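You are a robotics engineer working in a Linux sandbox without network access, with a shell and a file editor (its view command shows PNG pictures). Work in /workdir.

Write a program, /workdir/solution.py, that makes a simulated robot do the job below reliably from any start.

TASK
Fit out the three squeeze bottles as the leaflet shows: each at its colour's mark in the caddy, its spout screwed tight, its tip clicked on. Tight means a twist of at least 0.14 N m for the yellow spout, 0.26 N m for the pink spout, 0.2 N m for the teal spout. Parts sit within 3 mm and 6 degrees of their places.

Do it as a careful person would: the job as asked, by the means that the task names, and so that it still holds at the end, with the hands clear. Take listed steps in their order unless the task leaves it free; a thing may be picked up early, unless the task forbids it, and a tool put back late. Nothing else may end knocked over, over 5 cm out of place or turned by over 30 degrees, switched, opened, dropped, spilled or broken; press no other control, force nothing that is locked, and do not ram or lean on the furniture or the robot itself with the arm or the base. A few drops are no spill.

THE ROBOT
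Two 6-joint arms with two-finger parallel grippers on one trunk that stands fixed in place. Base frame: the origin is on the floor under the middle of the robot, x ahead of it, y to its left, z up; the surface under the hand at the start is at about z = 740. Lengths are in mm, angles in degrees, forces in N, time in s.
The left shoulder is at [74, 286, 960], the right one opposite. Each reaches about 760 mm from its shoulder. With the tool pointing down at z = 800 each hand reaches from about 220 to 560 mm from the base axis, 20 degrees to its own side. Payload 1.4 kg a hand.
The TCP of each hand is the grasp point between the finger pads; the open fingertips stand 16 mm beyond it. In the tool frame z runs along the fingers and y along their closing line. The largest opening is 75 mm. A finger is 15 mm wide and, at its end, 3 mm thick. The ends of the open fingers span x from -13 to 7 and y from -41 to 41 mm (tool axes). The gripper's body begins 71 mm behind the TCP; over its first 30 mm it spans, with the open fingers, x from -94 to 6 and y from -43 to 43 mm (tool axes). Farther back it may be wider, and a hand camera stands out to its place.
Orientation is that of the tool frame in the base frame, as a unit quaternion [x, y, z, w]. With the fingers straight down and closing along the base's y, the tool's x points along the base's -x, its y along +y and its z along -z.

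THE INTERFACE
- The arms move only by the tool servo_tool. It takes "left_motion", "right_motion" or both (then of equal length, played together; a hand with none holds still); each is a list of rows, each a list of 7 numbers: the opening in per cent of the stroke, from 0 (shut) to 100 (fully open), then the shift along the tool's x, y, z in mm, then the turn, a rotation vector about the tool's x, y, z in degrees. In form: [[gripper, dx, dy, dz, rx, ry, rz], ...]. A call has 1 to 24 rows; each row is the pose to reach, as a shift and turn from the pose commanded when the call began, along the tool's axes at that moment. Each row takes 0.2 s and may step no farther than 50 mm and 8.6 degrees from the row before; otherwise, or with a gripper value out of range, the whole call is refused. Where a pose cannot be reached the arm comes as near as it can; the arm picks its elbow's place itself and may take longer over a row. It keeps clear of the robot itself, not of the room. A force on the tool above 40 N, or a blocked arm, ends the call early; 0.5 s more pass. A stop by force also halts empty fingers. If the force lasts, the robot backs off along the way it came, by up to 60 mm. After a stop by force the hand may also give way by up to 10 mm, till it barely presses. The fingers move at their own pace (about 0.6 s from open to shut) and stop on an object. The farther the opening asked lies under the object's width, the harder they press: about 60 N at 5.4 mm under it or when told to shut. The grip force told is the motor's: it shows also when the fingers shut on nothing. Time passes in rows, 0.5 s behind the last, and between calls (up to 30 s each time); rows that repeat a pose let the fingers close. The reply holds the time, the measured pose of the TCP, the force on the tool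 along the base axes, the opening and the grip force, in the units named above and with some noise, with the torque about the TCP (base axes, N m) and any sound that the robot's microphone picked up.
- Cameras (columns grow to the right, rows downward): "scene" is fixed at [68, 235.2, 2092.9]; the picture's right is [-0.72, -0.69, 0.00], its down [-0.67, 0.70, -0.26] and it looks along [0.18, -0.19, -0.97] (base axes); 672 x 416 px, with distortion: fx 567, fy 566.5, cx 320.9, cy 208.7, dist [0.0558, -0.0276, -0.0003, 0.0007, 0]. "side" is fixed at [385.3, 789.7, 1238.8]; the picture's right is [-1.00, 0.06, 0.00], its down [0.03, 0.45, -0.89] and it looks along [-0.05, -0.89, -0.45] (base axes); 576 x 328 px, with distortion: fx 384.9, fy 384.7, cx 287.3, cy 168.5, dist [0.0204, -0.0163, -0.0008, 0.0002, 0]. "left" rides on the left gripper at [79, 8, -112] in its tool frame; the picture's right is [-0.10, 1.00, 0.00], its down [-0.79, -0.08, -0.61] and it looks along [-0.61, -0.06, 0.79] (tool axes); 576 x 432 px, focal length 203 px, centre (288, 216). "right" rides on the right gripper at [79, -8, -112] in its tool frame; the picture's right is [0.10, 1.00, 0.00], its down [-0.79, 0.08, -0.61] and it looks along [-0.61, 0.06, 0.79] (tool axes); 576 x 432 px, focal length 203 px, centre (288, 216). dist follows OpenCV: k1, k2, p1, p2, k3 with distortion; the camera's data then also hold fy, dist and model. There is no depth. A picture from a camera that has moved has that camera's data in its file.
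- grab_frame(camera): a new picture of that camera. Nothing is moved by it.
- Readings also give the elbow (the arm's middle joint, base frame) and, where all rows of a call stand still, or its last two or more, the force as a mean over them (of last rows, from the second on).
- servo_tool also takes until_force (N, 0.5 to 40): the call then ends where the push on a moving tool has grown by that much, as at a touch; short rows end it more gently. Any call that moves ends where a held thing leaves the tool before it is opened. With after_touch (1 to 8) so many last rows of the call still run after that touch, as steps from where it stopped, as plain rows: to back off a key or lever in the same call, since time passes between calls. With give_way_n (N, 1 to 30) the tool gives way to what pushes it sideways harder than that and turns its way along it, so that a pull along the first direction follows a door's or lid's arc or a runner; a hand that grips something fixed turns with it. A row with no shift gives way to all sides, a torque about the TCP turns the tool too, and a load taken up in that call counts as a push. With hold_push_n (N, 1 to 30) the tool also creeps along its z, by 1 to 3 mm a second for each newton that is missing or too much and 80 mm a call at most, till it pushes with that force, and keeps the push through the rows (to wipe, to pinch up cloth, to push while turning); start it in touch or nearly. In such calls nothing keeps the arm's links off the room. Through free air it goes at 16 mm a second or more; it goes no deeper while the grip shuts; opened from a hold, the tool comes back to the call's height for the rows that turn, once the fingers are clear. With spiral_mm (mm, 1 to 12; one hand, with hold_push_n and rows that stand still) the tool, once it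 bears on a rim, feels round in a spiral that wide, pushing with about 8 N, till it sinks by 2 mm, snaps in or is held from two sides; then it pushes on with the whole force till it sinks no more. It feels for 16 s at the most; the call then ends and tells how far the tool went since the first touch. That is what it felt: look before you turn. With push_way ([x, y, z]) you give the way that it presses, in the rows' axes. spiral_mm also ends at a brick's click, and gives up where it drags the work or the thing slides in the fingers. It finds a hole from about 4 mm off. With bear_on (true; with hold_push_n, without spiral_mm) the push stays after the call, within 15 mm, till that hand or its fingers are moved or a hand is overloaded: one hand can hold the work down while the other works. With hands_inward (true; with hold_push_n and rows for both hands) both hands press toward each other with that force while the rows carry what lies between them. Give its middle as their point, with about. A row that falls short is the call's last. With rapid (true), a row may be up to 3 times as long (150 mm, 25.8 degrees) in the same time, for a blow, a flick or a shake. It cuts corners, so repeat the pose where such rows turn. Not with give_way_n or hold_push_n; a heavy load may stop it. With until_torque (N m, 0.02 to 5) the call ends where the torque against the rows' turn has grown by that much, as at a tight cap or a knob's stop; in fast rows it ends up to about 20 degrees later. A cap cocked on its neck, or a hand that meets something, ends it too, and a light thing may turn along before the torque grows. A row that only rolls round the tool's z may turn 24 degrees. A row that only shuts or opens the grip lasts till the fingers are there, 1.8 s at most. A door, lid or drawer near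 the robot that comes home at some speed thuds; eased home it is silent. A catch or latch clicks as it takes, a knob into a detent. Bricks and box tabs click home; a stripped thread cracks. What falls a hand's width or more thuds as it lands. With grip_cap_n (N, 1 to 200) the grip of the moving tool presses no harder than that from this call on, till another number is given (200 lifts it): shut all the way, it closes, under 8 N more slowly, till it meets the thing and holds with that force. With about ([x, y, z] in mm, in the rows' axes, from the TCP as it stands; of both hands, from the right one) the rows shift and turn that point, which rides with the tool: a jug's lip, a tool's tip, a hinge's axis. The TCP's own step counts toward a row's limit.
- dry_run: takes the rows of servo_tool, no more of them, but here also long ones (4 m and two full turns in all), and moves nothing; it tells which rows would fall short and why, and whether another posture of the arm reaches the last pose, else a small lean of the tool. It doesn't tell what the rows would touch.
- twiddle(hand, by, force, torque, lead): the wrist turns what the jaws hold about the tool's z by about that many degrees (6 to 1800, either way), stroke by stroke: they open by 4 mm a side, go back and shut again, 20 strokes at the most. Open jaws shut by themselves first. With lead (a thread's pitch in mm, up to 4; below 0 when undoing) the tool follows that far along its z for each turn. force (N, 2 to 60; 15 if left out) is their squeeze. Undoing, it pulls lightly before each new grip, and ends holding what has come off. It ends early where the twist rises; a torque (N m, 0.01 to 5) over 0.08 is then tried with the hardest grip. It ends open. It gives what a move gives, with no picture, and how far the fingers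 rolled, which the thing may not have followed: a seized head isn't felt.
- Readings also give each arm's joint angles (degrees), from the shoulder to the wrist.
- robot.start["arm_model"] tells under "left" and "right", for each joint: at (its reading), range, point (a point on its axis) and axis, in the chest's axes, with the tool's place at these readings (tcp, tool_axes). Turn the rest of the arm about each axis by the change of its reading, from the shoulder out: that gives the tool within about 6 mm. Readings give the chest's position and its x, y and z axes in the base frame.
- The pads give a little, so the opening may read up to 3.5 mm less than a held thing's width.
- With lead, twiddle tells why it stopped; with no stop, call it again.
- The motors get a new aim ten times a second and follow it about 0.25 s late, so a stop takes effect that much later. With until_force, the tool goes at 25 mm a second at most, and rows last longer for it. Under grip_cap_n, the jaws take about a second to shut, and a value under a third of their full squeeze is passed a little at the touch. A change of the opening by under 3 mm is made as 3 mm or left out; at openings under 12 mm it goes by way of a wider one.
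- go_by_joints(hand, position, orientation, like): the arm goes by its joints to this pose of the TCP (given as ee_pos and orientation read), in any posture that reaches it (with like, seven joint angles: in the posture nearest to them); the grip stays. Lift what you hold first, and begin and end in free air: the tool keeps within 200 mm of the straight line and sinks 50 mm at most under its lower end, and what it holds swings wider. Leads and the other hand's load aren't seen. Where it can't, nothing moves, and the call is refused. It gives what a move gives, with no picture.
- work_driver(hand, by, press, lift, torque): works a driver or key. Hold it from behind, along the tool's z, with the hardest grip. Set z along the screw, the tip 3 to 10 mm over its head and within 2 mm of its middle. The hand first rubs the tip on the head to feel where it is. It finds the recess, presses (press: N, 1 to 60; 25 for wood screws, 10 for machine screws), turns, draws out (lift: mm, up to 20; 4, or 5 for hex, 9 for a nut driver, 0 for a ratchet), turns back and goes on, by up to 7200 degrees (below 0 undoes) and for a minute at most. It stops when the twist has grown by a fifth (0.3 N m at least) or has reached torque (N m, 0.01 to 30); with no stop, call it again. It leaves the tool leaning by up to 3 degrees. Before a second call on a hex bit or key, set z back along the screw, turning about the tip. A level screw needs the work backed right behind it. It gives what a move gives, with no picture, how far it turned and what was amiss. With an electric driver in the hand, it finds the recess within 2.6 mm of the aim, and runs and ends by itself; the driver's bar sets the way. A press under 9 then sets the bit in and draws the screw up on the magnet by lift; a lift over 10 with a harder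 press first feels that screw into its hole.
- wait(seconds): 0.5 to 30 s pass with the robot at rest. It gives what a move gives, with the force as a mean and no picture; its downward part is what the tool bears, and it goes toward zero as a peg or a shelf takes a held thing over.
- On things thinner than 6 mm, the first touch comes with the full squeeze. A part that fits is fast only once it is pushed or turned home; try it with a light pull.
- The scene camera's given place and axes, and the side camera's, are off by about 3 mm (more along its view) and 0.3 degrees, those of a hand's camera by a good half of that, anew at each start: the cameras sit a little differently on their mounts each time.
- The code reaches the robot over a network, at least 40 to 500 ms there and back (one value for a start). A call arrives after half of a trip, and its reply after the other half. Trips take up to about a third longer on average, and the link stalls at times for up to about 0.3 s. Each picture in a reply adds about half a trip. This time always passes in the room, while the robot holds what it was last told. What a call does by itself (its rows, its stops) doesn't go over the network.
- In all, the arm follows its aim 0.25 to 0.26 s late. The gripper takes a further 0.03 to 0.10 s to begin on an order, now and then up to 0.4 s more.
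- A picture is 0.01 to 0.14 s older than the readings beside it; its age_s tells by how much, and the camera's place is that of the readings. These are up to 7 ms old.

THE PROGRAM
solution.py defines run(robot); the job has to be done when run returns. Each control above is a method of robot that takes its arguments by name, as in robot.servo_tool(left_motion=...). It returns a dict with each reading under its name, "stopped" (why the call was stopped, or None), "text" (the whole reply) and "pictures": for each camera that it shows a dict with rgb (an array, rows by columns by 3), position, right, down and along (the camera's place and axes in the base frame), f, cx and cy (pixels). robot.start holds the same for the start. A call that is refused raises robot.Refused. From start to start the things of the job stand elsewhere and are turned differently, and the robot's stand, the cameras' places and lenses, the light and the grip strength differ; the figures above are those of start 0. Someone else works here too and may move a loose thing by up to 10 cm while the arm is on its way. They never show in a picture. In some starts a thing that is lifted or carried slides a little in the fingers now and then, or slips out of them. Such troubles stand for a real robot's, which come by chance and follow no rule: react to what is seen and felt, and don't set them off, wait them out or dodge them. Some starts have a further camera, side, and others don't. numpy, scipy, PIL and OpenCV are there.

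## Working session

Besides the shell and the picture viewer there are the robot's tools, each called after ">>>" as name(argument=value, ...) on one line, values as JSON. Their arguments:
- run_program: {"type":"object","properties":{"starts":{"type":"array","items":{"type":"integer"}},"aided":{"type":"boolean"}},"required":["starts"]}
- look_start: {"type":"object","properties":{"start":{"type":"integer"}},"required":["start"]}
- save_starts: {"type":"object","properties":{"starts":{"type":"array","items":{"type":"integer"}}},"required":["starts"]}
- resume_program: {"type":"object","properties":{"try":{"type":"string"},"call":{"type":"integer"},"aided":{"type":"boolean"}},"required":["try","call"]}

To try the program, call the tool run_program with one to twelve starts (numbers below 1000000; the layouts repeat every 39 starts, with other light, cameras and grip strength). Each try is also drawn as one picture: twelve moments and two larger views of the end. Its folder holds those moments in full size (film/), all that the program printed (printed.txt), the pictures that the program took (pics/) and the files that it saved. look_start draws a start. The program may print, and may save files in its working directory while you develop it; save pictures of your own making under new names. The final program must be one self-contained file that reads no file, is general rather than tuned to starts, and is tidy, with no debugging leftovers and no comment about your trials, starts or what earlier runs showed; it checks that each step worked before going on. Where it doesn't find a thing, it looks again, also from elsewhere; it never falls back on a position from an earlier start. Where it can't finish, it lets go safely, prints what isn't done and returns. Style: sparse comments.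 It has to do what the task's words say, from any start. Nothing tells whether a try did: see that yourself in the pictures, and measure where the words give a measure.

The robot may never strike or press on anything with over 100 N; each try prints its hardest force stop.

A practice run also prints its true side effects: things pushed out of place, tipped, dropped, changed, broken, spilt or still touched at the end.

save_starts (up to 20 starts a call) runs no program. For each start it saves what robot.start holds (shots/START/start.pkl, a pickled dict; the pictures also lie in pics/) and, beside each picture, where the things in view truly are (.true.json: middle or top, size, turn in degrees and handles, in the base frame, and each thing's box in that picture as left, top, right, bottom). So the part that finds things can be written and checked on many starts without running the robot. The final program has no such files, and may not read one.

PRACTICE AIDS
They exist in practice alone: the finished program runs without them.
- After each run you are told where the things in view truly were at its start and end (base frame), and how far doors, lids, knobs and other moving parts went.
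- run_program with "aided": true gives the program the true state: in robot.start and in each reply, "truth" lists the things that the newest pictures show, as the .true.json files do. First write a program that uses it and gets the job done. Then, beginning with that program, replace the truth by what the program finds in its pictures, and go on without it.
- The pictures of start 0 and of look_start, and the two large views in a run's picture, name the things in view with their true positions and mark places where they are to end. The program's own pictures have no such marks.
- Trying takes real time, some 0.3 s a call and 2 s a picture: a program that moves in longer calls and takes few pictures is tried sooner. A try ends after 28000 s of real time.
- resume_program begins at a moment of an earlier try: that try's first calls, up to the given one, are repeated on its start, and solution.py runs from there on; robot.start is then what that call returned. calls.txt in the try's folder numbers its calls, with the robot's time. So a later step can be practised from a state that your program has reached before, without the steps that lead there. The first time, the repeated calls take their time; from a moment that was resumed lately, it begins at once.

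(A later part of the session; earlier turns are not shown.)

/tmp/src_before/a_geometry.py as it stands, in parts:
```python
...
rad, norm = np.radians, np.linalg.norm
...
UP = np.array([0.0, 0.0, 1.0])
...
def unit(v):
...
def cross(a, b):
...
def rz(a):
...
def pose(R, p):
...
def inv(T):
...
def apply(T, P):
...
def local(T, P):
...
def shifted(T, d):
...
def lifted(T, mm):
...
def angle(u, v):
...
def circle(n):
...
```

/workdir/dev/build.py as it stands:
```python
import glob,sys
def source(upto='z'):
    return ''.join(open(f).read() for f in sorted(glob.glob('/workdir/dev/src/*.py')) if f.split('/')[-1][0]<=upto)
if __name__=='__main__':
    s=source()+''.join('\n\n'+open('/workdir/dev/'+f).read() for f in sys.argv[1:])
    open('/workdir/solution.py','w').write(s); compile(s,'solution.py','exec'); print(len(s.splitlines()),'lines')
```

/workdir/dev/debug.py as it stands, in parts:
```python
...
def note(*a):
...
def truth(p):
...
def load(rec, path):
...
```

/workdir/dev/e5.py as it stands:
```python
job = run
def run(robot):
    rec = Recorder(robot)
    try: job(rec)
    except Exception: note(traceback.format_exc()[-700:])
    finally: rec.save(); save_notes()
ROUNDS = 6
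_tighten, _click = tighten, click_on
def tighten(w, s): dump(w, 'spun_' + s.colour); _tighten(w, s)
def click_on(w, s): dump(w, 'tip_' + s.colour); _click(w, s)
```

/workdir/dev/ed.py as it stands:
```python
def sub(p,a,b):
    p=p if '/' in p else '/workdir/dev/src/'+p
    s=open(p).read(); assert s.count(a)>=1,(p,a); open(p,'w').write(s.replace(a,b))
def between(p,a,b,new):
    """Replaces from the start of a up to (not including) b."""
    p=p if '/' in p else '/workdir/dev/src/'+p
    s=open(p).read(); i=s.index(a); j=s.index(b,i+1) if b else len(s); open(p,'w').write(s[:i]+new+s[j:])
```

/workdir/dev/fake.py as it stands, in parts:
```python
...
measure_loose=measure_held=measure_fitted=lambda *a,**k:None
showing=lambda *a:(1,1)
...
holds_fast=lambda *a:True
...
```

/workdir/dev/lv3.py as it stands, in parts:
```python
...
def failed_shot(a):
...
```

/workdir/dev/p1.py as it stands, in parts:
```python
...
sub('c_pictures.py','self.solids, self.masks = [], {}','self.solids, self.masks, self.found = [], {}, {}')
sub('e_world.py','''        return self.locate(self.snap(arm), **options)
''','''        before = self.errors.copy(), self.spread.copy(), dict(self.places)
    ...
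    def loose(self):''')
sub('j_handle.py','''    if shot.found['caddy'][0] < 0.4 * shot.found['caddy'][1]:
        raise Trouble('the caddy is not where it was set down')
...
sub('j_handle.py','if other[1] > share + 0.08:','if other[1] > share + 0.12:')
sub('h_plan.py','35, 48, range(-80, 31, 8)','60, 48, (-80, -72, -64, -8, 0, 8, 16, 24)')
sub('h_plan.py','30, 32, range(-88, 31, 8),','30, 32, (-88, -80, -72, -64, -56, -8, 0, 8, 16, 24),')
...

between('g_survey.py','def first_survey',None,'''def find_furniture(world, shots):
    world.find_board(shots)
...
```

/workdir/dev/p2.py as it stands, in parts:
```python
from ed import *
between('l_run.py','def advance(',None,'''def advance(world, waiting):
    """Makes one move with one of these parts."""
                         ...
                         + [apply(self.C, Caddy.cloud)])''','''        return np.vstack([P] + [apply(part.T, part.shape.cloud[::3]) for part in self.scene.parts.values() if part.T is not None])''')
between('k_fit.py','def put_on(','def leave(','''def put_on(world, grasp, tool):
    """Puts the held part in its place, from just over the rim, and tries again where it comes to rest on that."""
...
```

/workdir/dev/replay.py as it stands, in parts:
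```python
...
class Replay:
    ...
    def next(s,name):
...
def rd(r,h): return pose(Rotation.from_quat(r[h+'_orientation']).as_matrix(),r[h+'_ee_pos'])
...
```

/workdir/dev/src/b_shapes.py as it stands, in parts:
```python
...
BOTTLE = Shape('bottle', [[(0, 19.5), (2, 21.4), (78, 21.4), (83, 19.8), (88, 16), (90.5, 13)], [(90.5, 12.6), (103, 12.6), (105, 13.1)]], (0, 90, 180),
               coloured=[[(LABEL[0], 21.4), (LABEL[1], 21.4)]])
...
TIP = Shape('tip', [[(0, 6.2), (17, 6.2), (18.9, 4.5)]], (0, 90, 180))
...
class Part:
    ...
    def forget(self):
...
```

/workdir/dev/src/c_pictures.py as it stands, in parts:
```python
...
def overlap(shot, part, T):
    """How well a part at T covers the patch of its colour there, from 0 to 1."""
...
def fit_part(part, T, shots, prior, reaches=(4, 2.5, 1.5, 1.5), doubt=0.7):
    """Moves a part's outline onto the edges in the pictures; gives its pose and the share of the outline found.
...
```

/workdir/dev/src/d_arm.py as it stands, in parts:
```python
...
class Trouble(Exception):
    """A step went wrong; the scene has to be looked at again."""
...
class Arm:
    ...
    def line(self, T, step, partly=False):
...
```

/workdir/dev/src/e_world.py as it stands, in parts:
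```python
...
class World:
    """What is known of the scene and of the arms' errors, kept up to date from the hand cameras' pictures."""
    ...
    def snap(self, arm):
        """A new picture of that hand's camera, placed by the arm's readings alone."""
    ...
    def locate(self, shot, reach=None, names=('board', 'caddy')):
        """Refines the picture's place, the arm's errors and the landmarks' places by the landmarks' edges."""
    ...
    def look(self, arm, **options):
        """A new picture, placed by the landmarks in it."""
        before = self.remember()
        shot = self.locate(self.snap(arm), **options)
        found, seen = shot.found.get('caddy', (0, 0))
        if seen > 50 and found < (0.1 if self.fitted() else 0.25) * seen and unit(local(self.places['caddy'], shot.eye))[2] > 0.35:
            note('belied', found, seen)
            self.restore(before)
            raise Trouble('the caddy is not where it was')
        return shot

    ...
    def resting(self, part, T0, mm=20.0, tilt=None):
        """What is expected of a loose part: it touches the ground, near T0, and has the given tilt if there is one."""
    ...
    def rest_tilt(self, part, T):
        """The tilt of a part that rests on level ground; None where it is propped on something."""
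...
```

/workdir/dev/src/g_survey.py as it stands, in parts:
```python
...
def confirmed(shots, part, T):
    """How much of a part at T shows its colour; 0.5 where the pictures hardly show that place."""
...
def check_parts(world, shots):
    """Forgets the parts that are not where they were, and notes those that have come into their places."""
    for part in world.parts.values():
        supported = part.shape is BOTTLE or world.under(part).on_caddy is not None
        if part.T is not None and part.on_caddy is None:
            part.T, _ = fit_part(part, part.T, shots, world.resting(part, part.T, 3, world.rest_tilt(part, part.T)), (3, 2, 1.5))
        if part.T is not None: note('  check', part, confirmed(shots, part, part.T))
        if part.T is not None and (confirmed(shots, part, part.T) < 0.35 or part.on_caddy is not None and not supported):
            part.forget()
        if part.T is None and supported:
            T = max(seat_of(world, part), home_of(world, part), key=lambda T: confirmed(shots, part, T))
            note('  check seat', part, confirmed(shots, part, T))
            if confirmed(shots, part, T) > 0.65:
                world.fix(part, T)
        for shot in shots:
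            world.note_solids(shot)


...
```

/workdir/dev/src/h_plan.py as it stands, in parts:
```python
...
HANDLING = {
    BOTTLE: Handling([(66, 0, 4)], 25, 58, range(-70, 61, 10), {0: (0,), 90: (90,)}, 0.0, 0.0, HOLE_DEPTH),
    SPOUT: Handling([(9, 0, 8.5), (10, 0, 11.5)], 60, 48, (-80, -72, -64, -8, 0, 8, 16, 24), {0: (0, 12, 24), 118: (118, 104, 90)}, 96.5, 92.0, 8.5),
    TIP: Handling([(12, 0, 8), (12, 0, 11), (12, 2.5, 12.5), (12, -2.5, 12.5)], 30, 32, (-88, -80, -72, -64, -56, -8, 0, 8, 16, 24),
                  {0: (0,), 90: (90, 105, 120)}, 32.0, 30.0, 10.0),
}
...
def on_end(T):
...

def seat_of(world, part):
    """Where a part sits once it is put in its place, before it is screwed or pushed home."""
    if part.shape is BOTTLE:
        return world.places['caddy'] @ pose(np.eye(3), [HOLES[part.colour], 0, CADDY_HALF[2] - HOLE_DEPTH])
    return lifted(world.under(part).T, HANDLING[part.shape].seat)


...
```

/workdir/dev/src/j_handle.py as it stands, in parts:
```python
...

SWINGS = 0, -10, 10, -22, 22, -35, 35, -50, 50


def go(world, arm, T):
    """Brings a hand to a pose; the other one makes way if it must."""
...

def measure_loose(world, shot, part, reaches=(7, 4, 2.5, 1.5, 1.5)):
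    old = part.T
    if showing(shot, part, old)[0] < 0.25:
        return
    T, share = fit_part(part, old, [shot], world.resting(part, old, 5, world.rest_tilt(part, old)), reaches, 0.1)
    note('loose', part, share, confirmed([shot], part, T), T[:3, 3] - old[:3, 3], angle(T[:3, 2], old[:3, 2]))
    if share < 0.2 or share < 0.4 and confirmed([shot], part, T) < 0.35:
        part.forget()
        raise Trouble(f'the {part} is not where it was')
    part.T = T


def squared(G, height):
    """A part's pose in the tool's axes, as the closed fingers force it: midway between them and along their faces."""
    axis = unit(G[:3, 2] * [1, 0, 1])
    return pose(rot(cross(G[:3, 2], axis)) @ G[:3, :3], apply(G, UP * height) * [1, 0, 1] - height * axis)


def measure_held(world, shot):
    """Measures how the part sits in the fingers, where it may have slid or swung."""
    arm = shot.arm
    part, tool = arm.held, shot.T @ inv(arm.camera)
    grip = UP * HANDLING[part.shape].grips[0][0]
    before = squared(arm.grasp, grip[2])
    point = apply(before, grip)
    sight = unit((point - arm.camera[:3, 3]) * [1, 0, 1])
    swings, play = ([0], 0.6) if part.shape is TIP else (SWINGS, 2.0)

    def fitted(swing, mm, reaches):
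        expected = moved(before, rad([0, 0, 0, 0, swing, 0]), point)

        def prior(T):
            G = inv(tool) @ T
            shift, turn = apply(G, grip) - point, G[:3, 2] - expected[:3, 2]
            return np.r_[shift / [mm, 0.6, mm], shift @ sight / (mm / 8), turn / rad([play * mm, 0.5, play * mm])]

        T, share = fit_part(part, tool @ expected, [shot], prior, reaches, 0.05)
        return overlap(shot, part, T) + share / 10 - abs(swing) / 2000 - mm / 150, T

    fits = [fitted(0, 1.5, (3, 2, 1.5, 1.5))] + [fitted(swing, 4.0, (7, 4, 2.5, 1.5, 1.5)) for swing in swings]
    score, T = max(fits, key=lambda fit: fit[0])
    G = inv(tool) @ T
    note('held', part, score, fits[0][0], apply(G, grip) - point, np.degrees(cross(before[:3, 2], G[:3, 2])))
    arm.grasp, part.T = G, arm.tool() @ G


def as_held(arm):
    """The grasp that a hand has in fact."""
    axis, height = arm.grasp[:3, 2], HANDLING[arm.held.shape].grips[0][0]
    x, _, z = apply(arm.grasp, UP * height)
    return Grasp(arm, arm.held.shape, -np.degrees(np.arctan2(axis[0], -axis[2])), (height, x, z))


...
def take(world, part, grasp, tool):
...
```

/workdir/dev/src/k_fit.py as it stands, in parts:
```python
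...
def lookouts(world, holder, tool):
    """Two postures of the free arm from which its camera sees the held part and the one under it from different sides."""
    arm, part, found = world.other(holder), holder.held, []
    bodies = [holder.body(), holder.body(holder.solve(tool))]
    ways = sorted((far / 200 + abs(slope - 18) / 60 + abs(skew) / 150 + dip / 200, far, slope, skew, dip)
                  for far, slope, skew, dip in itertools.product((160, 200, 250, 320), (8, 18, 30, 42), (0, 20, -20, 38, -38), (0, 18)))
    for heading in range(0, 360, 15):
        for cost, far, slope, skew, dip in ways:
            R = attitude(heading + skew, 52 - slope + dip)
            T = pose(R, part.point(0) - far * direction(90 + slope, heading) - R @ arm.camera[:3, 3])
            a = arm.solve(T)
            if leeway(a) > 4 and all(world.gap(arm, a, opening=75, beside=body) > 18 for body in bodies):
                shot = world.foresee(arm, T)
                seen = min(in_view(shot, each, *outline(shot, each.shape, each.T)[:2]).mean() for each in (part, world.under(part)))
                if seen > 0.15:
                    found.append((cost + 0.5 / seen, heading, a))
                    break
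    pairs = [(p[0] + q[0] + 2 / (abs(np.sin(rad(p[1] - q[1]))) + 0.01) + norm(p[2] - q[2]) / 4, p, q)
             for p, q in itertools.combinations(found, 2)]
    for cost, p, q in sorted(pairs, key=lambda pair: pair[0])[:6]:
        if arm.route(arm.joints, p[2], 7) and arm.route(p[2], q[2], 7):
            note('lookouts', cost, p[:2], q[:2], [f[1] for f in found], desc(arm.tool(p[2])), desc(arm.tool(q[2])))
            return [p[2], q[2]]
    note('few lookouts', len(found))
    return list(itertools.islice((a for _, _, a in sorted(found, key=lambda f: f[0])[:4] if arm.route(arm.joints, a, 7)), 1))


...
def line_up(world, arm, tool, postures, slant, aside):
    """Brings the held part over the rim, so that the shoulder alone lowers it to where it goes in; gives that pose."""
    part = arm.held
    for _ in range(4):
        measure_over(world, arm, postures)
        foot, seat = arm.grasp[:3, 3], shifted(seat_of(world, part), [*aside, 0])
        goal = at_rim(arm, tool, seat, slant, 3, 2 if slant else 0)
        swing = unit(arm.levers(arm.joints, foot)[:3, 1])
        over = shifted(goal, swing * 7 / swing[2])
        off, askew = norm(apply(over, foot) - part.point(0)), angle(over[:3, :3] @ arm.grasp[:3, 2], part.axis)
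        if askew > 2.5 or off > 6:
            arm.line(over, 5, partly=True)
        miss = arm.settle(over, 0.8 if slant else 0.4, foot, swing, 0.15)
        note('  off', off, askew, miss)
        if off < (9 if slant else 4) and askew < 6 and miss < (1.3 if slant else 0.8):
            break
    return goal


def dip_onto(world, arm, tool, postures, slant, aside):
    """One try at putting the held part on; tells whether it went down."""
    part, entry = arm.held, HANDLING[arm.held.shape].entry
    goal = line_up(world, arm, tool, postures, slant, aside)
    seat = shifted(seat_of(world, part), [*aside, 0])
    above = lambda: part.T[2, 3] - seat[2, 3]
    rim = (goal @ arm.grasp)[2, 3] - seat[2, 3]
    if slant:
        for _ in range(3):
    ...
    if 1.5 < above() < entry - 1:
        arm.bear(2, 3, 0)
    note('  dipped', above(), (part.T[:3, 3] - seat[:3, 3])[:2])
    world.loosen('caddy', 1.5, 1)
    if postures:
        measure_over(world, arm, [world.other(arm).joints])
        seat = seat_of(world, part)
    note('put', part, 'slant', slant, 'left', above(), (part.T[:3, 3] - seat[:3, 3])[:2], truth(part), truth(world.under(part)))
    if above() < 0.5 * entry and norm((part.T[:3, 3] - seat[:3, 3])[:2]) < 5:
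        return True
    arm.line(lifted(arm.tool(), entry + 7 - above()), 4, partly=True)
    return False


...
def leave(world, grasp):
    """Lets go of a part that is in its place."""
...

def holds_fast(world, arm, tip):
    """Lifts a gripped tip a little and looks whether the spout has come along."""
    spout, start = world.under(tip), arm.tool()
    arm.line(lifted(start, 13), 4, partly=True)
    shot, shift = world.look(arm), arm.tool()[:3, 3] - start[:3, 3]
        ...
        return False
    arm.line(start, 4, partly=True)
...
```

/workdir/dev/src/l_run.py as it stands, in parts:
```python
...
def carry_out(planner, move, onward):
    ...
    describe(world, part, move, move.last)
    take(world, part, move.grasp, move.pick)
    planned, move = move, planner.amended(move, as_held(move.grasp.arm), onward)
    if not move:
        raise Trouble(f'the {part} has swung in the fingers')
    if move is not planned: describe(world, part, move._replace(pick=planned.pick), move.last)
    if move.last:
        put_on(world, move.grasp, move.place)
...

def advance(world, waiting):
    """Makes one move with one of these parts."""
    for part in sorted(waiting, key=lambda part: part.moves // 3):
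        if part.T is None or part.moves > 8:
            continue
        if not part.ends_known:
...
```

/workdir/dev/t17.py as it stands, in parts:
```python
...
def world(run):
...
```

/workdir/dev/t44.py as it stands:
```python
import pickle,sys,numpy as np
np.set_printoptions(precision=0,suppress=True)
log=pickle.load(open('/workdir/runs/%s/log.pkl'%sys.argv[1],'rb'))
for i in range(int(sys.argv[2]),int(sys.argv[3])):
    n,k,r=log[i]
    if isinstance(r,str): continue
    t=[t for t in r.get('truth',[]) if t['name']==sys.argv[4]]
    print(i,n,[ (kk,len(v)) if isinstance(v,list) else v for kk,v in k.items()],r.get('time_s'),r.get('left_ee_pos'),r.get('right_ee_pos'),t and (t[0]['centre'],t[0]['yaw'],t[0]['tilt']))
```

```bash
cd /workdir/dev; python t44.py 027_start31 152 162 "teal squeeze bottle"; python - <<'E'
import pickle
L=pickle.load(open('/workdir/runs/027_start31/log.pkl','rb'))
for i in (157,158,159): 
    print(i,L[i][0],L[i][2]['text'][:900] if 'text' in L[i][2] else L[i][2].keys()); print()
E
grep -h "held thing left" ../runs/*/notes.txt | wc -l; grep -l "held thing left" ../runs/*/notes.txt; ls ../runs/027_start31
```

```text
152 servo_tool [('left_motion', 6)] 300.5 [339.8, 350.3, 813.2] [257.2, -471.6, 1049.0] ([343.0, 349.0, 801.0], -173.0, 0)
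153 servo_tool [('left_motion', 3)] 301.8 [340.2, 350.8, 813.6] [257.2, -471.6, 1049.1] ([343.0, 349.0, 801.0], -173.0, 0)
154 servo_tool [('left_motion', 3)] 303.1 [340.5, 350.4, 813.6] [257.2, -471.5, 1049.1] ([343.0, 349.0, 801.0], -173.0, 0)
155 servo_tool [('left_motion', 2), 25] 305.2 [340.9, 350.4, 813.3] [257.2, -471.5, 1049.1] ([343.0, 349.0, 802.0], -173.0, 0)
156 servo_tool [('left_motion', 7)] 307.3 [343.6, 350.9, 839.4] [257.2, -471.5, 1049.1] ([346.0, 350.0, 827.0], -173.0, 0)
157 grab_frame ['left'] None None None ([346.0, 350.0, 827.0], -173.0, 0)
158 servo_tool [('left_motion', 24)] 311.8 [372.8, 251.5, 873.3] [257.2, -471.5, 1049.1] ([368.0, 303.0, 801.0], 157.0, 0)
159 go_by_joints ['left', ('position', 3), ('orientation', 4)] 312.7 [372.8, 251.5, 873.2] [257.2, -471.5, 1049.1] ([368.0, 303.0, 801.0], 157.0, 0)
160 servo_tool [('left_motion', 2)] 313.8 [372.8, 251.5, 873.2] [257.2, -471.5, 1049.1] ([368.0, 303.0, 801.0], 157.0, 0)
161 servo_tool [('left_motion', 2)] 315.3 [372.8, 251.6, 873.1] [257.2, -471.5, 1049.1] ([368.0, 303.0, 801.0], 157.0, 0)
157 grab_frame taken

158 servo_tool time_s: 311.8
left_ee_pos: [372.8, 251.5, 873.3]
left_orientation: [0.262, 0.957, 0.022, -0.125]
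left_wrist_force: [-0.8, 0.5, 0.4]
left_ft_torque: [-0.04, -0.02, 0.02]
left_gripper_width: 0.0
left_gripper_force: 39.8
left_joint angles: [12.8, 36.2, 0.0, 85.7, 72.4, 93.1, -17.4]
left_elbow: [230.8, 261.0, 1173.0]
right_ee_pos: [257.2, -471.5, 1049.1]
right_orientation: [0.348, 0.932, -0.039, 0.097]
right_wrist_force: [0.0, -1.0, 0.4]
right_ft_torque: [0.0, -0.01, 0.02]
right_gripper_width: 60.0
right_gripper_force: 0.1
right_joint angles: [-40.8, -1.8, 0.0, 89.6, 80.2, 90.4, 0.1]
right_elbow: [69.0, -308.1, 1224.1]
left joints allow a turn about the tool's z of: [100.0, -140.0]
chest position: [0.2, -0.1, 959.8]
chest axes: [[1.0, 0.0, 0.0], [0.0, 1.0, 0.0], [0.0, 0.0, 1.0]]
stopped in row 8 (left hand): the held thing left the tool; the commanded pose is now the measured one

159 go_by_joints time_s: 312.7
left_ee_pos: [372.8, 251.5, 873.2]
left_orientation: [0.262, 0.957, 0.022, -0.126]
left_wrist_force: [-0.1, 0.5, -0.9]
left_ft_torque: [-0.02, -0.03, -0.02]
left_gripper_width: 0.0
left_gripper_force: 39.6
left_joint angles: [12.8, 36.2, 0.0, 85.7, 72.4, 93.1, -17.4]
left_elbow: [230.8, 261.0, 1173.0]
right_ee_pos: [257.2, -471.5, 1049.1]
right_orientation: [0.348, 0.932, -0.039, 0.097]
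right_wrist_force: [-0.6, 0.3, 0.4]
right_ft_torque: [-0.01, 0.03, -0.01]
right_gripper_width: 60.0
right_gripper_force: 0.1
right_joint angles: [-40.8, -1.8, 0.0, 89.6, 80.2, 90.4, 0.1]
right_elbow: [69.0, -308.1, 1224.1]
chest position: [0.2, -0.1, 959.8]
chest axes: [[1.0, 0.0, 0.0], [0.0, 1.0, 0.0], [0.0, 0.0, 1.0]]

7
../runs/021_start33/notes.txt
../runs/024_start16/notes.txt
../runs/026_start10/notes.txt
../runs/026_start14/notes.txt
../runs/027_start15/notes.txt
../runs/027_start31/notes.txt
bottle.pkl
calls.txt
film
film.png
log.pkl
notes.txt
pics
printed.txt
snap327.png
snap329.png
snap336.png
snap363.png
snap392.png
snap398.png
snap407.png
snap481.png
snap59.png
snap61.png
snap67.png
solution.py
spout.pkl
spun_pink.pkl
spun_teal.pkl
spun_yellow.pkl
tip.pkl
tip_pink.pkl
tip_teal.pkl
tip_yellow.pkl
```

```bash
cd /workdir/dev; cat > t51.py <<'E'
from sv import *
import glob,re
# slides in the fingers: true centre in the (estimated) tool frame, over each carry
for f in sorted(glob.glob('/workdir/runs/%s_start*'%sys.argv[1])):
    L=pickle.load(open(f+'/log.pkl','rb'));out=[]
    b=next((t for t in L[0][2].get('truth',[]) if t['name']=='bottle board'),None)
    if not b: continue
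    track={}
    for i,(n,k,r) in enumerate(L):
        if isinstance(r,str) or '_state' not in r: continue
        st=r['_state'];B=st['places']['board']
        if B is None: continue
        G=pose(rz(rad(b['yaw'])),b['centre']);G=G if G[:3,0]@B[:3,0]>0 else G@pose(rz(np.pi),[0,0,0]);G=G@inv(B)
        if n=='servo_tool': rd=r
        if n!='grab_frame': continue
        h=k['camera']
        try: w=rd[h+'_gripper_width'];gf=rd[h+'_gripper_force']
        except NameError: continue
        if gf<10 or w<5: track.pop(h,None); continue
        T=G@st['tools'][h]
        c=[(norm(local(T,np.array(t['centre']))),t) for t in r.get('truth',[]) if t['name'].split()[-1] in('tip','spout','bottle')]
        if not c: continue
        d,t=min(c,key=lambda x:x[0])
        if d>40: continue
        q=local(T,np.array(t['centre']))
        if h in track and track[h][0]==t['name'] and norm(q-track[h][1])>3.2: out.append(f"{i}:{t['name'][0]}{t['name'].split()[-1][0]} {(q-track[h][1]).round().astype(int)}")
        track[h]=(t['name'],q)
    print(f[-11:],' | '.join(out))
E
for r in 026 027; do python t51.py $r; done 2>&1 | cut -c1-330
```

```text
Traceback (most recent call last):
  File "/workdir/dev/t51.py", line 17, in <module>
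    try: w=rd[h+'_gripper_width'];gf=rd[h+'_gripper_force']
           ~~^^^^^^^^^^^^^^^^^^^^
TypeError: 'function' object is not subscriptable
Traceback (most recent call last):
  File "/workdir/dev/t51.py", line 17, in <module>
    try: w=rd[h+'_gripper_width'];gf=rd[h+'_gripper_force']
           ~~^^^^^^^^^^^^^^^^^^^^
TypeError: 'function' object is not subscriptable
```

```bash
cd /workdir/dev; sed -i 's/    track={}/    track={};rd=L[0][2]/' t51.py; for r in 026 027; do python t51.py $r; done 2>&1 | cut -c1-330
```

```text
/026_start1 412:tt [-1  0 -3] | 465:tt [-2  1 -5]
026_start10 149:ps [0 2 3] | 174:ps [ 2 -3 -1] | 283:pt [-2  2  2] | 375:pt [0 3 0] | 424:pt [-2 -1 -4] | 480:pt [-1  0 -3]
026_start14 
026_start19 497:tt [-2  0 -4]
026_start20 318:yt [1 4 1] | 339:yt [3 1 2] | 359:yt [0 0 4] | 428:yt [-1 -1 -4]
026_start21 517:tt [-3 -1 -5] | 592:tt [-2  0 -5] | 666:tt [-2  0 -5]
026_start23 281:yt [-4 -4  1] | 330:yt [-1  0 -4] | 382:yt [-2  0 -5] | 434:yt [-1  0 -5]
/026_start4 114:tb [ 4  0 -1] | 411:tt [3 1 1]
/026_start5 404:yt [2 1 2]
/026_start6 59:ts [3 5 2] | 117:yt [3 1 2] | 216:ys [ 1  5 -1] | 239:ys [-2  4  0] | 377:yt [-3 -1  1] | 429:yt [-1  0 -5] | 486:yt [-1  0 -4]
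/026_start8 87:pb [0 3 1]
/026_start9 183:ys [-3 -4  2] | 292:yt [-1  1  4]
027_start11 382:ps [-3  1  1] | 438:ps [-6  0  0]
027_start12 62:pb [ 2 -3  0] | 135:tb [-3 -1  4] | 193:ps [-2  0  3] | 249:ys [-1 -3  1] | 283:ts [ 0 -3  1] | 311:ts [ 3 -3  1] | 709:yt [ 0 -1  4] | 772:tt [ 0 -4  3]
027_start13 158:yb [ 3 -1  0]
027_start15 417:ts [ 1 -3  2] | 421:ts [0 4 4] | 466:tb [ 0 -4  1] | 471:tb [-2  4 -1]
/027_start2 710:pt [ 3 -1 -1]
027_start21 38:ys [ 2  1 -5] | 174:yb [ 2  2 -2] | 195:yb [-1 -2 -3]
027_start24 408:ts [-5 -2  2]
027_start25 651:pt [-2  3  0] | 746:tt [-1  3  0]
/027_start3 240:ys [ 1 -1 -3] | 268:ys [1 1 4]
027_start31 232:ps [-2 -3  3]
027_start37 242:ys [-2 -3  1] | 630:yt [-3 -1  2] | 662:tt [-1 -3  2]
/027_start7 43:pt [1 3 5] | 251:ps [0 3 2] | 643:pt [-1 -3  3] | 739:tt [2 0 3]
```

```bash
cd /workdir/dev; cat sv.py | head -60; cat > p3.py <<'E'
from ed import *
sub('j_handle.py','SWINGS = 0, -10, 10, -22, 22, -35, 35, -50, 50\n\n\n','')
between('j_handle.py','def measure_held','def as_held','''def measure_held(world, shot):
    """Measures how the part sits in the fingers, where it may have slid."""
    arm = shot.arm
    part, tool = arm.held, shot.T @ inv(arm.camera)
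    grip = UP * HANDLING[part.shape].grips[0][0]
    before = squared(arm.grasp, grip[2])
    point = apply(before, grip)
    sight = unit((point - arm.camera[:3, 3]) * [1, 0, 1])
    play = 0.6 if part.shape is TIP else 1.2

    def fitted(mm, reaches):
        def prior(T):
            G = inv(tool) @ T
            shift, turn = apply(G, grip) - point, G[:3, 2] - before[:3, 2]
            return np.r_[shift / [mm, 0.6, mm], shift @ sight / (mm / 8), turn / rad([play * mm, 0.5, play * mm])]

        T, share = fit_part(part, tool @ before, [shot], prior, reaches, 0.05)
        return overlap(shot, part, T) + share / 10 - mm / 150, T

    score, T = max(fitted(1.5, (3, 2, 1.5, 1.5)), fitted(4.0, (7, 4, 2.5, 1.5, 1.5)), key=lambda fit: fit[0])
    G = inv(tool) @ T
    note('held', part, score, score, apply(G, grip) - point, np.degrees(cross(before[:3, 2], G[:3, 2])))
    arm.grasp, part.T = G, arm.tool() @ G


''')
E
python p3.py; for r in 025 026 027; do python t50.py $r 40; done 2>&1 | grep "not where" | cut -c1-200
```

```text
"""helpers to rebuild shots from a log"""
from replay import *
def rebuild(L,i,name):
    c=L[i][1]['camera'];p=L[i][2]['pictures'][c];s=Shot(dict(p,rgb=cv2.imdecode(p['rgb'],1)));st=L[i][2]['_state'];s.T=st['shot']
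    parts={n:Part(n.split()[0],globals()[n.split()[1].upper()]) for n in st['parts']}
    for n,q in parts.items(): q.T=st['parts'][n]
    s.solids=[(q,q.T) for q in parts.values()]; o='left' if c=='right' else 'right'
    s.cover([apply(st['tools'][c],P) for P in hand_pieces(L[i][2].get(c+'_gripper_width') or width(L,i,c))],2)
    low,high=hand_boxes(width(L,i,o)); s.boxes=[('hand',st['tools'][o]@np.diag([1,sd,1,1]),low-1,high+1) for sd in (1,-1)]
    s.boxes.append(('caddy',st['places']['caddy'],-CADDY_HALF[None],CADDY_HALF[None]))
    return s,parts,st
def width(L,i,h):
    while isinstance(L[i][2],str) or h+'_gripper_width' not in L[i][2]: i-=1
    return L[i][2][h+'_gripper_width']
def tile(s,items,centre,h=40,N=400):
    u,v=s.project(centre);k=N/(2*h)
    im=cv2.resize(cv2.getRectSubPix(s.rgb,(2*h,2*h),(float(u),float(v))),(N,N),interpolation=cv2.INTER_CUBIC)[...,::-1].clip(0,255).astype(np.uint8).copy()
    for part,T in items:
        P,n,col=outline(s,part.shape,T);seen=in_view(s,part,P,n)
        for q,ok in zip((s.project(P)-[u,v])*k+N/2-.5,seen): cv2.circle(im,tuple(q.round().astype(int)),1,(0,255,0) if ok else (255,0,0),-1)
    return im
_start1 the teal tip is not where it was call 222 sight < loose teal tip 0.05 0.06 [-3.1 2.9 0.8]  ERR [47 49  1] tilt 89/90
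start14 the pink spout is not where it was call 219 sight < loose pink spout 0.00 0.03 [ 0. 0. -0.4] ERR [ 38 -70   0] tilt 89/90
start19 the teal tip is not where it was call 294 sight < loose teal tip 0.18 0.60 [-1.5 -2.1 -0.  ERR [ 2 -1 -3] tilt 0/88
start20 the yellow tip is not where it was call 281 set_down < loose yellow tip 0.22 0.07 [ -5. -22.5 0 ERR [-45  22  -3] tilt 0/88
_start4 the teal spout is not where it was call 135 sight < loose teal spout 0.05 0.03 [ 2.8 1.3 -0. ERR [-53  71  -4] tilt 89/118
_start4 the teal tip is not where it was call 447 sight < loose teal tip 0.12 0.75 [-0.9 -0.5 -0.  ERR [ 0 -1 -3] tilt 0/88
_start5 the yellow tip is not where it was call 364 sight < loose yellow tip 0.12 0.59 [ 0.2 -2.6 0. ERR [-4  0 -3] tilt 0/90
_start5 the yellow tip is not where it was call 415 sight < loose yellow tip 0.17 0.57 [ 0.4 0.2 -0. ERR [-2  3 -3] tilt 0/90
_start5 the yellow tip is not where it was call 468 sight < loose yellow tip 0.18 0.36 [ 0.7 0.1 -0. ERR [-4 -1 -3] tilt 0/88
_start6 the teal spout is not where it was call 66 set_down < loose teal spout 0.08 0.39 [ 1.1 -2.2 0. ERR [ 10 -10   1] tilt 0/0
_start9 the yellow tip is not where it was call 297 set_down < loose yellow tip 0.00 0.08 [0. 0. 0.] 0. ERR [ -2 -26  -3] tilt 0/90
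start11 the teal tip is not where it was call 91 set_down < loose teal tip 0.18 0.62 [-0.8 -2.9 0. ] ERR [-1 -4  0] tilt 90/88
start11 the teal tip is not where it was call 141 sight < loose teal tip 0.18 0.55 [0.7 0.7 0.1] 2 ERR [1 0 0] tilt 90/88
start11 the caddy is not where it was call 192 _looking < belied 0 220 ERR [-33 -91   0] tilt 0/0
start11 the pink spout is not where it was call 445 set_down < loose pink spout 0.04 0.38 [ 6.7 -11.4 0 ERR [  2 -10   1] tilt 0/90
start11 the teal spout is not where it was call 655 set_down < loose teal spout 0.14 0.35 [-6.6 6.9 0.  ERR [-34   8  -9] tilt 0/118
start13 the teal tip is not where it was call 731 sight < loose teal tip 0.22 0.25 [-2.4 1.1 0. ]  ERR [0 3 0] tilt 90/88
start15 the caddy is not where it was call 417 _looking < belied 5 58 ERR [ 6 -8  0] tilt 0/0
start15 the caddy is not where it was call 466 _looking < belied 0 53 ERR [ 0 12  0] tilt 0/0
start15 the teal bottle is not where it was call 478 set_down < loose teal bottle 0.09 0.07 [3. 1.4 0.1] ERR [ 21  -5 -31] tilt 0/90
_start2 the pink spout is not where it was call 179 sight < loose pink spout 0.08 0.11 [ 5.9 3. -0.1 ERR [ 16 -54  -4] tilt 89/118
start21 the yellow spout is not where it was call 45 set_down < loose yellow spout 0.00 0.04 [0. 0. 0.]  ERR [-43  -8  -9] tilt 0/120
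start24 the teal spout is not where it was call 31 sight < loose teal spout 0.34 0.34 [ 2. -0.1 0.5 ERR [ 0 -5  1] tilt 89/90
start24 the teal spout is not where it was call 81 set_down < loose teal spout 0.09 0.47 [ 4.8 4.6 -0. ERR [11 11  1] tilt 0/0
start24 the teal spout is not where it was call 334 sight < loose teal spout 0.00 0.03 [ 0. 0. -0.1] ERR [ 16 -71   0] tilt 0/0
start24 the caddy is not where it was call 403 _looking < belied 3 65 ERR [-4  0  0] tilt 0/0
start24 the teal spout is not where it was call 415 set_down < loose teal spout 0.06 0.24 [-3.8 5.5 0.  ERR [-20   5   2] tilt 0/90
start24 the teal bottle is not where it was call 463 set_down < loose teal bottle 0.06 0.07 [-5.5 -1.7 - ERR [ 16   6 -30] tilt 0/90
_start3 the teal spout is not where it was call 316 sight < loose teal spout 0.13 0.61 [0.1 0.9 0.2] ERR [-5  1  1] tilt 0/0
start31 the teal tip is not where it was call 857 find_open_end < loose teal tip 0.00 0.07 [-0. 0. -0.] 0. ERR [ 18 -46   0] tilt 0/0
_start7 the caddy is not where it was call 97 _looking < belied 12 54 ERR [0 0 1] tilt 0/0
_start7 the pink spout is not where it was call 213 sight < loose pink spout 0.03 0.03 [-1.5 1.7 -0. ERR [ 62 -47  -4] tilt 89/118
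```

```bash
cd /workdir/dev; cat replay.py | head -20; cat > t52.py <<'E'
from lv3 import *
cases='''026_start1:222:tt moved;026_start14:219:ps moved;026_start19:294:tt rest;026_start20:281:yt moved;026_start4:135:ts moved;026_start4:447:tt rest;026_start5:364:yt rest;026_start5:415:yt rest;026_start5:468:yt rest;026_start6:66:ts off14;026_start9:297:yt moved;027_start11:91:tt ok;027_start11:141:tt ok;027_start11:445:ps rest;027_start11:655:ts moved;027_start13:731:tt ok;027_start2:179:ps moved;027_start21:45:ys moved;027_start24:31:ts ok;027_start24:81:ts off15;027_start24:334:ts moved;027_start24:415:ts rest;027_start3:316:ts off5;027_start7:213:ps moved'''
for c in cases.split(';'):
    a,kind=c.split()
    s,parts,p,st,L,i=failed_shot(a)
    w=World.__new__(World);w.places=st['places'];w.parts={(q.colour,q.shape):q for q in parts.values()}
    old=p.T
    def fitted(T0,reaches):
        T,share=fit_part(p,T0,[s],w.resting(p,T0,5,w.rest_tilt(p,T0)),reaches,0.1)
        return '%.2f c%.2f o%.2f d%s'%(share,confirmed([s],p,T),overlap(s,p,T),(T[:3,3]-old[:3,3])[:2].round().astype(int))
    t=time.process_time()
    best=max((shifted(old,mm*d) for mm in (3,7,12,18) for d in circle(2*mm//3+4)),key=lambda T:overlap(s,p,T))
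    print(a[4:].ljust(16),kind.ljust(6),fitted(old,(7,4,2.5,1.5,1.5)),'|',fitted(best,(4,2.5,1.5,1.5)),'%.1fs'%(time.process_time()-t))
E
python build.py debug.py e5.py; python t52.py
```

```text
import build,pickle,sys,time;exec(build.source());exec(open('/workdir/dev/debug.py').read())
class Done(BaseException): pass
class Replay:
    class Refused(Exception): pass
    def __init__(s,run):
        s.L=pickle.load(open(f'/workdir/runs/{run}/log.pkl','rb'));s.i=0;s.truth={};s.start=s.next('start')
    def next(s,name):
        if s.i>=len(s.L): raise Done
        n,k,r=s.L[s.i];s.i+=1
        if n!=name: print('diverged at',s.i,n,name);raise Done
        if isinstance(r,str): raise s.Refused(r)
        r=dict(r)
        for t in r.get('truth',[]): s.truth[t['name']]=t
        if 'pictures' in r: r['pictures']={c:dict(p,rgb=cv2.imdecode(p['rgb'],1)) for c,p in r['pictures'].items()}
        return r
    def __getattr__(s,name): return lambda **k:s.next(name)
def rd(r,h): return pose(Rotation.from_quat(r[h+'_orientation']).as_matrix(),r[h+'_ee_pos'])
def row(x): return pose(rot(rad(x[4:7])),x[1:4])
2734 lines
start1:222:tt    moved  0.05 c0.06 o0.00 d[-3  3] | 0.00 c0.06 o0.00 d[3 0] 0.1s
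start14:219:ps   moved  0.00 c0.03 o0.00 d[0 0] | 0.00 c0.04 o0.00 d[3 0] 0.1s
start19:294:tt   rest   0.18 c0.60 o0.65 d[-2 -2] | 0.22 c0.70 o0.63 d[-3 -2] 0.1s
start20:281:yt   moved  0.00 c0.07 o0.00 d[0 0] | 0.00 c0.07 o0.00 d[3 0] 0.1s
start4:135:ts    moved  0.05 c0.03 o0.00 d[3 1] | 0.07 c0.03 o0.00 d[3 1] 0.1s
start4:447:tt    rest   0.12 c0.75 o0.77 d[-1 -1] | 0.23 c0.64 o0.72 d[-3  0] 0.1s
start5:364:yt    rest   0.12 c0.59 o0.46 d[ 0 -3] | 0.09 c0.59 o0.47 d[-3 -3] 0.0s
start5:415:yt    rest   0.17 c0.57 o0.44 d[0 0] | 0.15 c0.58 o0.50 d[-6  5] 0.1s
start5:468:yt    rest   0.18 c0.36 o0.34 d[1 0] | 0.20 c0.49 o0.43 d[-8  7] 0.0s
start6:66:ts     off14  0.07 c0.40 o0.36 d[ 1 -2] | 0.95 c0.96 o0.96 d[  6 -13] 0.1s
start9:297:yt    moved  0.00 c0.08 o0.00 d[0 0] | 0.36 c0.64 o0.57 d[ -1 -22] 0.1s
start11:91:tt    ok     0.29 c0.68 o0.70 d[-2 -3] | 0.20 c0.68 o0.70 d[-2 -3] 0.1s
start11:141:tt   ok     0.18 c0.55 o0.68 d[1 1] | 0.25 c0.52 o0.68 d[ 1 -3] 0.1s
start11:445:ps   rest   0.10 c0.47 o0.19 d[ 6 -6] | 0.05 c0.60 o0.35 d[-5 16] 0.1s
start11:655:ts   moved  0.16 c0.38 o0.21 d[-6  5] | 0.15 c0.68 o0.63 d[-19   8] 0.1s
start13:731:tt   ok     0.22 c0.25 o0.45 d[-2  1] | 0.21 c0.42 o0.47 d[-3 -7] 0.1s
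start2:179:ps    moved  0.08 c0.11 o0.05 d[6 3] | 0.16 c0.32 o0.29 d[ 11 -24] 0.1s
start21:45:ys    moved  0.03 c0.04 o0.00 d[ 1 -2] | 0.22 c0.51 o0.42 d[-23  -1] 0.1s
start24:31:ts    ok     0.34 c0.34 o0.84 d[2 0] | 0.37 c0.40 o0.83 d[2 1] 0.1s
start24:81:ts    off15  0.03 c0.34 o0.18 d[ 0 -6] | 0.53 c0.96 o0.97 d[10 11] 0.1s
start24:334:ts   moved  0.00 c0.03 o0.00 d[0 0] | 0.00 c0.04 o0.00 d[  0 -18] 0.1s
start24:415:ts   rest   0.04 c0.20 o0.13 d[1 5] | 0.13 c0.46 o0.55 d[-17   9] 0.1s
start3:316:ts    off5   0.13 c0.61 o0.73 d[0 1] | 0.46 c0.96 o0.95 d[-4  0] 0.1s
start7:213:ps    moved  0.03 c0.03 o0.00 d[-1  2] | 0.00 c0.03 o0.00 d[3 0] 0.1s
```

```bash
cd /workdir/dev; cat > p3.py <<'E'
from ed import *
between('j_handle.py','def measure_loose','def squared','''def measure_loose(world, shot, part, reaches=(7, 4, 2.5, 1.5, 1.5)):
    """Measures where a loose part lies, there or close by; forgets it if it is gone."""
    def fitted(T, reaches):
        T, share = fit_part(part, T, [shot], world.resting(part, T, 5, world.rest_tilt(part, T)), reaches, 0.1)
        return T, share, overlap(shot, part, T)

    if showing(shot, part, part.T)[0] < 0.25:
        return
    T, share, covered = fitted(part.T, reaches)
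    note('loose', part, share, confirmed([shot], part, T), covered, T[:3, 3] - part.T[:3, 3], angle(T[:3, 2], part.axis))
    if share < 0.4:
        nearby = [shifted(part.T, mm * way) for mm in (3, 7, 12, 18) for way in circle(2 * mm // 3 + 4)]
        other = fitted(max(nearby, key=lambda T: overlap(shot, part, T)), (4, 2.5, 1.5, 1.5))
        if other[2] > max(0.8, covered + 0.1):
            T, share, covered = other
            note('  nearby', share, covered, T[:3, 3] - part.T[:3, 3])
    if not (share > 0.4 or share > 0.2 and confirmed([shot], part, T) > 0.35 or share + covered / 2 > (0.6 if on_end(T) else 0.42)):
        part.forget()
        raise Trouble(f'the {part} is not where it was')
    part.T = T


''')
sub('e_world.py','found < (0.1 if self.fitted() else 0.25) * seen and','found < (0.1 * seen if self.fitted() else 0.25 * seen - 6) and')
sub('l_run.py','''    take(world, part, move.grasp, move.pick)
''','''    try:
        take(world, part, move.grasp, move.pick)
    except Shifted:
        note('SHIFTED', part)
        return
''')
sub('l_run.py','''            try:
                advance(world, waiting)
            except Shifted as trouble:
                note('SHIFTED', trouble)
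''','''            advance(world, waiting)
''')
between('k_fit.py','def holds_fast','def click_on','')
sub('k_fit.py','holds_fast(world, arm, tip)','holds_fast(world, arm, tip, 13)')
sub('k_fit.py','def dip_onto','''def holds_fast(world, arm, part, rise):
    """Lifts a gripped part off its place; if the one under it comes along, lowers both again and tells so."""
    start = arm.tool()
    arm.line(lifted(start, rise), 4, partly=True)
    if part.shape is BOTTLE:
        return False
    under = world.under(part)
    raised = shifted(under.T, arm.tool()[:3, 3] - start[:3, 3])
    shots = [world.locate(world.snap(each)) for each in world.arms.values()]
    gains = [overlap(shot, under, raised) - overlap(shot, under, under.T) for shot in shots if showing(shot, under, under.T)[0] > 0.1]
    note('pulled', np.array(gains) * 10, truth(under), truth(part))
    if sum(gains) < 0.05:
        return False
    arm.line(start, 4, partly=True)
    return True


def dip_onto''')
sub('k_fit.py','''    if above() < 0.5 * entry and norm((part.T[:3, 3] - seat[:3, 3])[:2]) < 5:
        return True
    arm.line(lifted(arm.tool(), entry + 7 - above()), 4, partly=True)
    return False
''','''    return (above() < 0.5 * entry and norm((part.T[:3, 3] - seat[:3, 3])[:2]) < 5
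            or holds_fast(world, arm, part, max(entry + 7 - above(), 9)))
''')
sub('k_fit.py','beside=body) > 18 for','beside=body) > 22 for')
sub('l_run.py','''    part = arm.held
    arm.line(lifted(arm.tool(), 20), 6, partly=True)
''','''    part = arm.held
    if supported(world, part) and norm(part.point(0) - seat_of(world, part)[:3, 3]) < 12:
        if part.shape is BOTTLE or holds_fast(world, arm, part, 12):
            return leave(world, as_held(arm))
    arm.line(lifted(arm.tool(), 20), 6, partly=True)
''')
sub('h_plan.py','def seat_of','''def supported(world, part):
    return part.shape is BOTTLE or world.under(part).on_caddy is not None


def seat_of''')
sub('g_survey.py','''        supported = part.shape is BOTTLE or world.under(part).on_caddy is not None
''','')
sub('g_survey.py','and not supported)','and not supported(world, part))')
sub('g_survey.py','and supported:','and supported(world, part):')
E
python p3.py; python build.py debug.py e5.py; W=200 ./n.sh 027_start2 "^PAIR yellow\|^PAIR y" 22; cat fake.py
```

```text
2754 lines
PAIR y2.50 6.09 left 85 -62 36 72.13 50.00
fitted ybottle 0.59 0.94 [0.3 0.1 0]
fitted yspout 0.53 0.97 [0 -0.4 0]
fitted ybottle 0.64 0.94 [-0.1 -0.1 0]
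fitted yspout 0.71 0.97 [-0 0.4 0]
fitted ybottle 0.57 0.89 [0.4 0.4 0]
fitted yspout 0.61 0.97 [-0.2 0.1 0.1]
fitted ybottle 0.74 0.93 [0.1 -0.1 -0]
fitted ybottle 0.74 0.91 [0 -0.2 -0]
TROUBLE the grip missed the yspout call 548 tighten
PAIR y2.50 6.37 left 85 -62 36 62.07 40.00
fitted ybottle 0.63 0.94 [-0.3 0.5 0]
fitted yspout 0.55 0.93 [0.1 -0.4 0]
fitted ybottle 0.50 0.94 [0.2 0.2 0]
fitted yspout 0.43 0.98 [0.4 0.2 0.1]
fitted ybottle 0.69 0.89 [0.3 -0.2 -0]
 twist 0.23 0.34 -0.23 10
 twist 0.37 0.42 -0.37 8
fitted ybottle 0.59 0.94 [-0.8 -1.4 0]
fitted yspout 0.69 0.97 [-0.1 0.2 0]
tightened 0.37 0.80 0.16 true [508, 107, 870] y154 t0 true [508, 107, 809] y-155 t0
stroke left 0 -45.56 100.00
fitted tbottle 0.55 0.89 [-1.6 0.7 -0]
"""Offline check of planning: perfect arms, no pictures."""
import build,pickle,sys,time,json,glob,types;exec(build.source());exec(open('/workdir/dev/debug.py').read())
def scene(k,seed):
    rng=np.random.default_rng(seed*100+k)
    th={t['name']:t for f in glob.glob(f'/workdir/shots/{k}/pics/*.true.json') for t in json.load(open(f))['things']}
    R=types.SimpleNamespace(start=pickle.load(open(f'/workdir/shots/{k}/start.pkl','rb')))
    w=World(R);b,c=th['bottle board'],th['bottle caddy'];l=th.get('bottle leaflet')
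    w.places['board']=pose(rz(rad(b['yaw'])),[*b['centre'][:2],744.5])
    w.places['leaflet']=pose(rz(rad(l['yaw'])),[*l['centre'][:2],740])@pose(np.eye(3),[0,-63,0]) if l else pose(rz(rad(-90)),[b['centre'][0]+240,b['centre'][1],740])
    w.places['caddy']=pose(rot(np.array([0,rad(c['tilt']),0]))@rz(rad(c['yaw'])),c['centre'])
    for (col,sh),p in w.parts.items():
        t=th[str(p).replace('bottle','squeeze bottle')];best=None
        for i in range(40):
            ax=direction(t['tilt'],rng.uniform(0,360) if not(sh is BOTTLE and 20<t['tilt']<80) else 0);T=pose(frame(ax),t['centre']-ax*sh.length/2)
            if t['tilt'] in(0,90,88,92,118,180): T=laid(w,sh,np.array(t['centre'][:2]),direction(min(sh.rests,key=lambda r:abs(r-t['tilt'])),bearing(ax)))
            g=w.distance(apply(T,sh.cloud),(p,'leaflet')).min()
            if not best or g>best[0]: best=g,T
            if g>-.5: break
        p.T=best[1]
    for a in w.arms.values():
        a.a=a.joints;a.w=75.;a.error[:6]=rad(rng.normal(0,1.2,6));a.error[6:9]=rng.normal(0,4,3)
    return w,rng
def follow(s,path,rest=3,learn=True,press=0):
    w=s.world;o=w.other(s);w.rows+=len(path)+rest+3
    if not s.held: s.w=s.w if s.steadies else s.opening
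    for a in path:
        g=w.gap(s,a,(s.held,s.steadies,'floor',*(['caddy'] if s.opening==CADDY_OPENING else [])),s.w,beside=o.body())
        if g<-.5 and not s.steadies and not s.held: note('HIT',s.hand,g,sys._getframe(2).f_code.co_name);break
    s.a=path[-1];w.update_parts()
def grip(s,opening,**k):
    s.opening=opening;s.w=opening;w=s.world;w.rows+=8
    if not opening:
        P=apply(s.tool(),[PAD_MIDDLE]);p=min((p for p in w.parts.values()),key=lambda p:p.shape.distance(local(p.T,P))[0])
        s.w=2*p.shape.radius-1 if p.shape.distance(local(p.T,P))[0]<0 else 16
    return s.w
Arm.follow,Arm.grip=follow,grip
Arm.joints=property(lambda s:getattr(s,'a',None) if hasattr(s,'a') else ik(s.hand,s.read()));Arm.width=property(lambda s:getattr(s,'w',75.))
def look(w,arm,**k):
    w.pics+=1;T=arm.tool()@arm.camera;return types.SimpleNamespace(arm=arm,T=T,eye=T[:3,3],found={'caddy':(1,1)})
World.look=look
measure_loose=measure_held=measure_fitted=lambda *a,**k:None
showing=lambda *a:(1,1)
World.snap=lambda *a:None
def measure_over(w,holder,postures):
    arm=w.other(holder);arm.opening=75.;w.pics+=3
    if holder.held.shape is not BOTTLE and not postures: note('HIT no lookouts',holder.held)
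    if len(postures)==1 and postures[0] is not arm.joints: note('HIT one lookout',holder.held)
    for a in postures: arm.travel(a)
judge_ends=lambda *a:None
fit_part=lambda p,T,*a:(T,1.)
holds_fast=lambda *a:True
confirmed=lambda *a:1.
twist_felt=lambda w:1.
force=lambda a:np.zeros(3)
stage_mark=lambda *a:None
def job(w):
    w.marks_read=True;w.reply=dict(w.reply);work(w)
if __name__=='__main__':
    seed=int(sys.argv[1])
    for k in map(int,sys.argv[2:]):
        w,rng=scene(k,seed);w.rows=w.pics=0;NOTES.clear();t0=time.time();res='ok'
        try: job(w)
        except Trouble as e: res='FAIL '+str(e)
        mv=[n.split() for n in NOTES if n.startswith('MOVE')]
        print(k,res,'cpu %d rows %d pics %d'%(time.time()-t0,w.rows,w.pics),w.station and (w.station.C[:3,3].astype(int),round(bearing(w.station.C[:3,0])),round(w.station.cost,1)),
              ' '.join(m[1][0]+m[2][0]+(m[4][0].upper()+m[5] if m[3]=='last' else '') for m in mv),[n for n in NOTES if n.startswith('HIT')][:3],flush=True)
        open(f'/workdir/dev/out/f{seed}_{k}.txt','w').write('\n'.join(NOTES))
```

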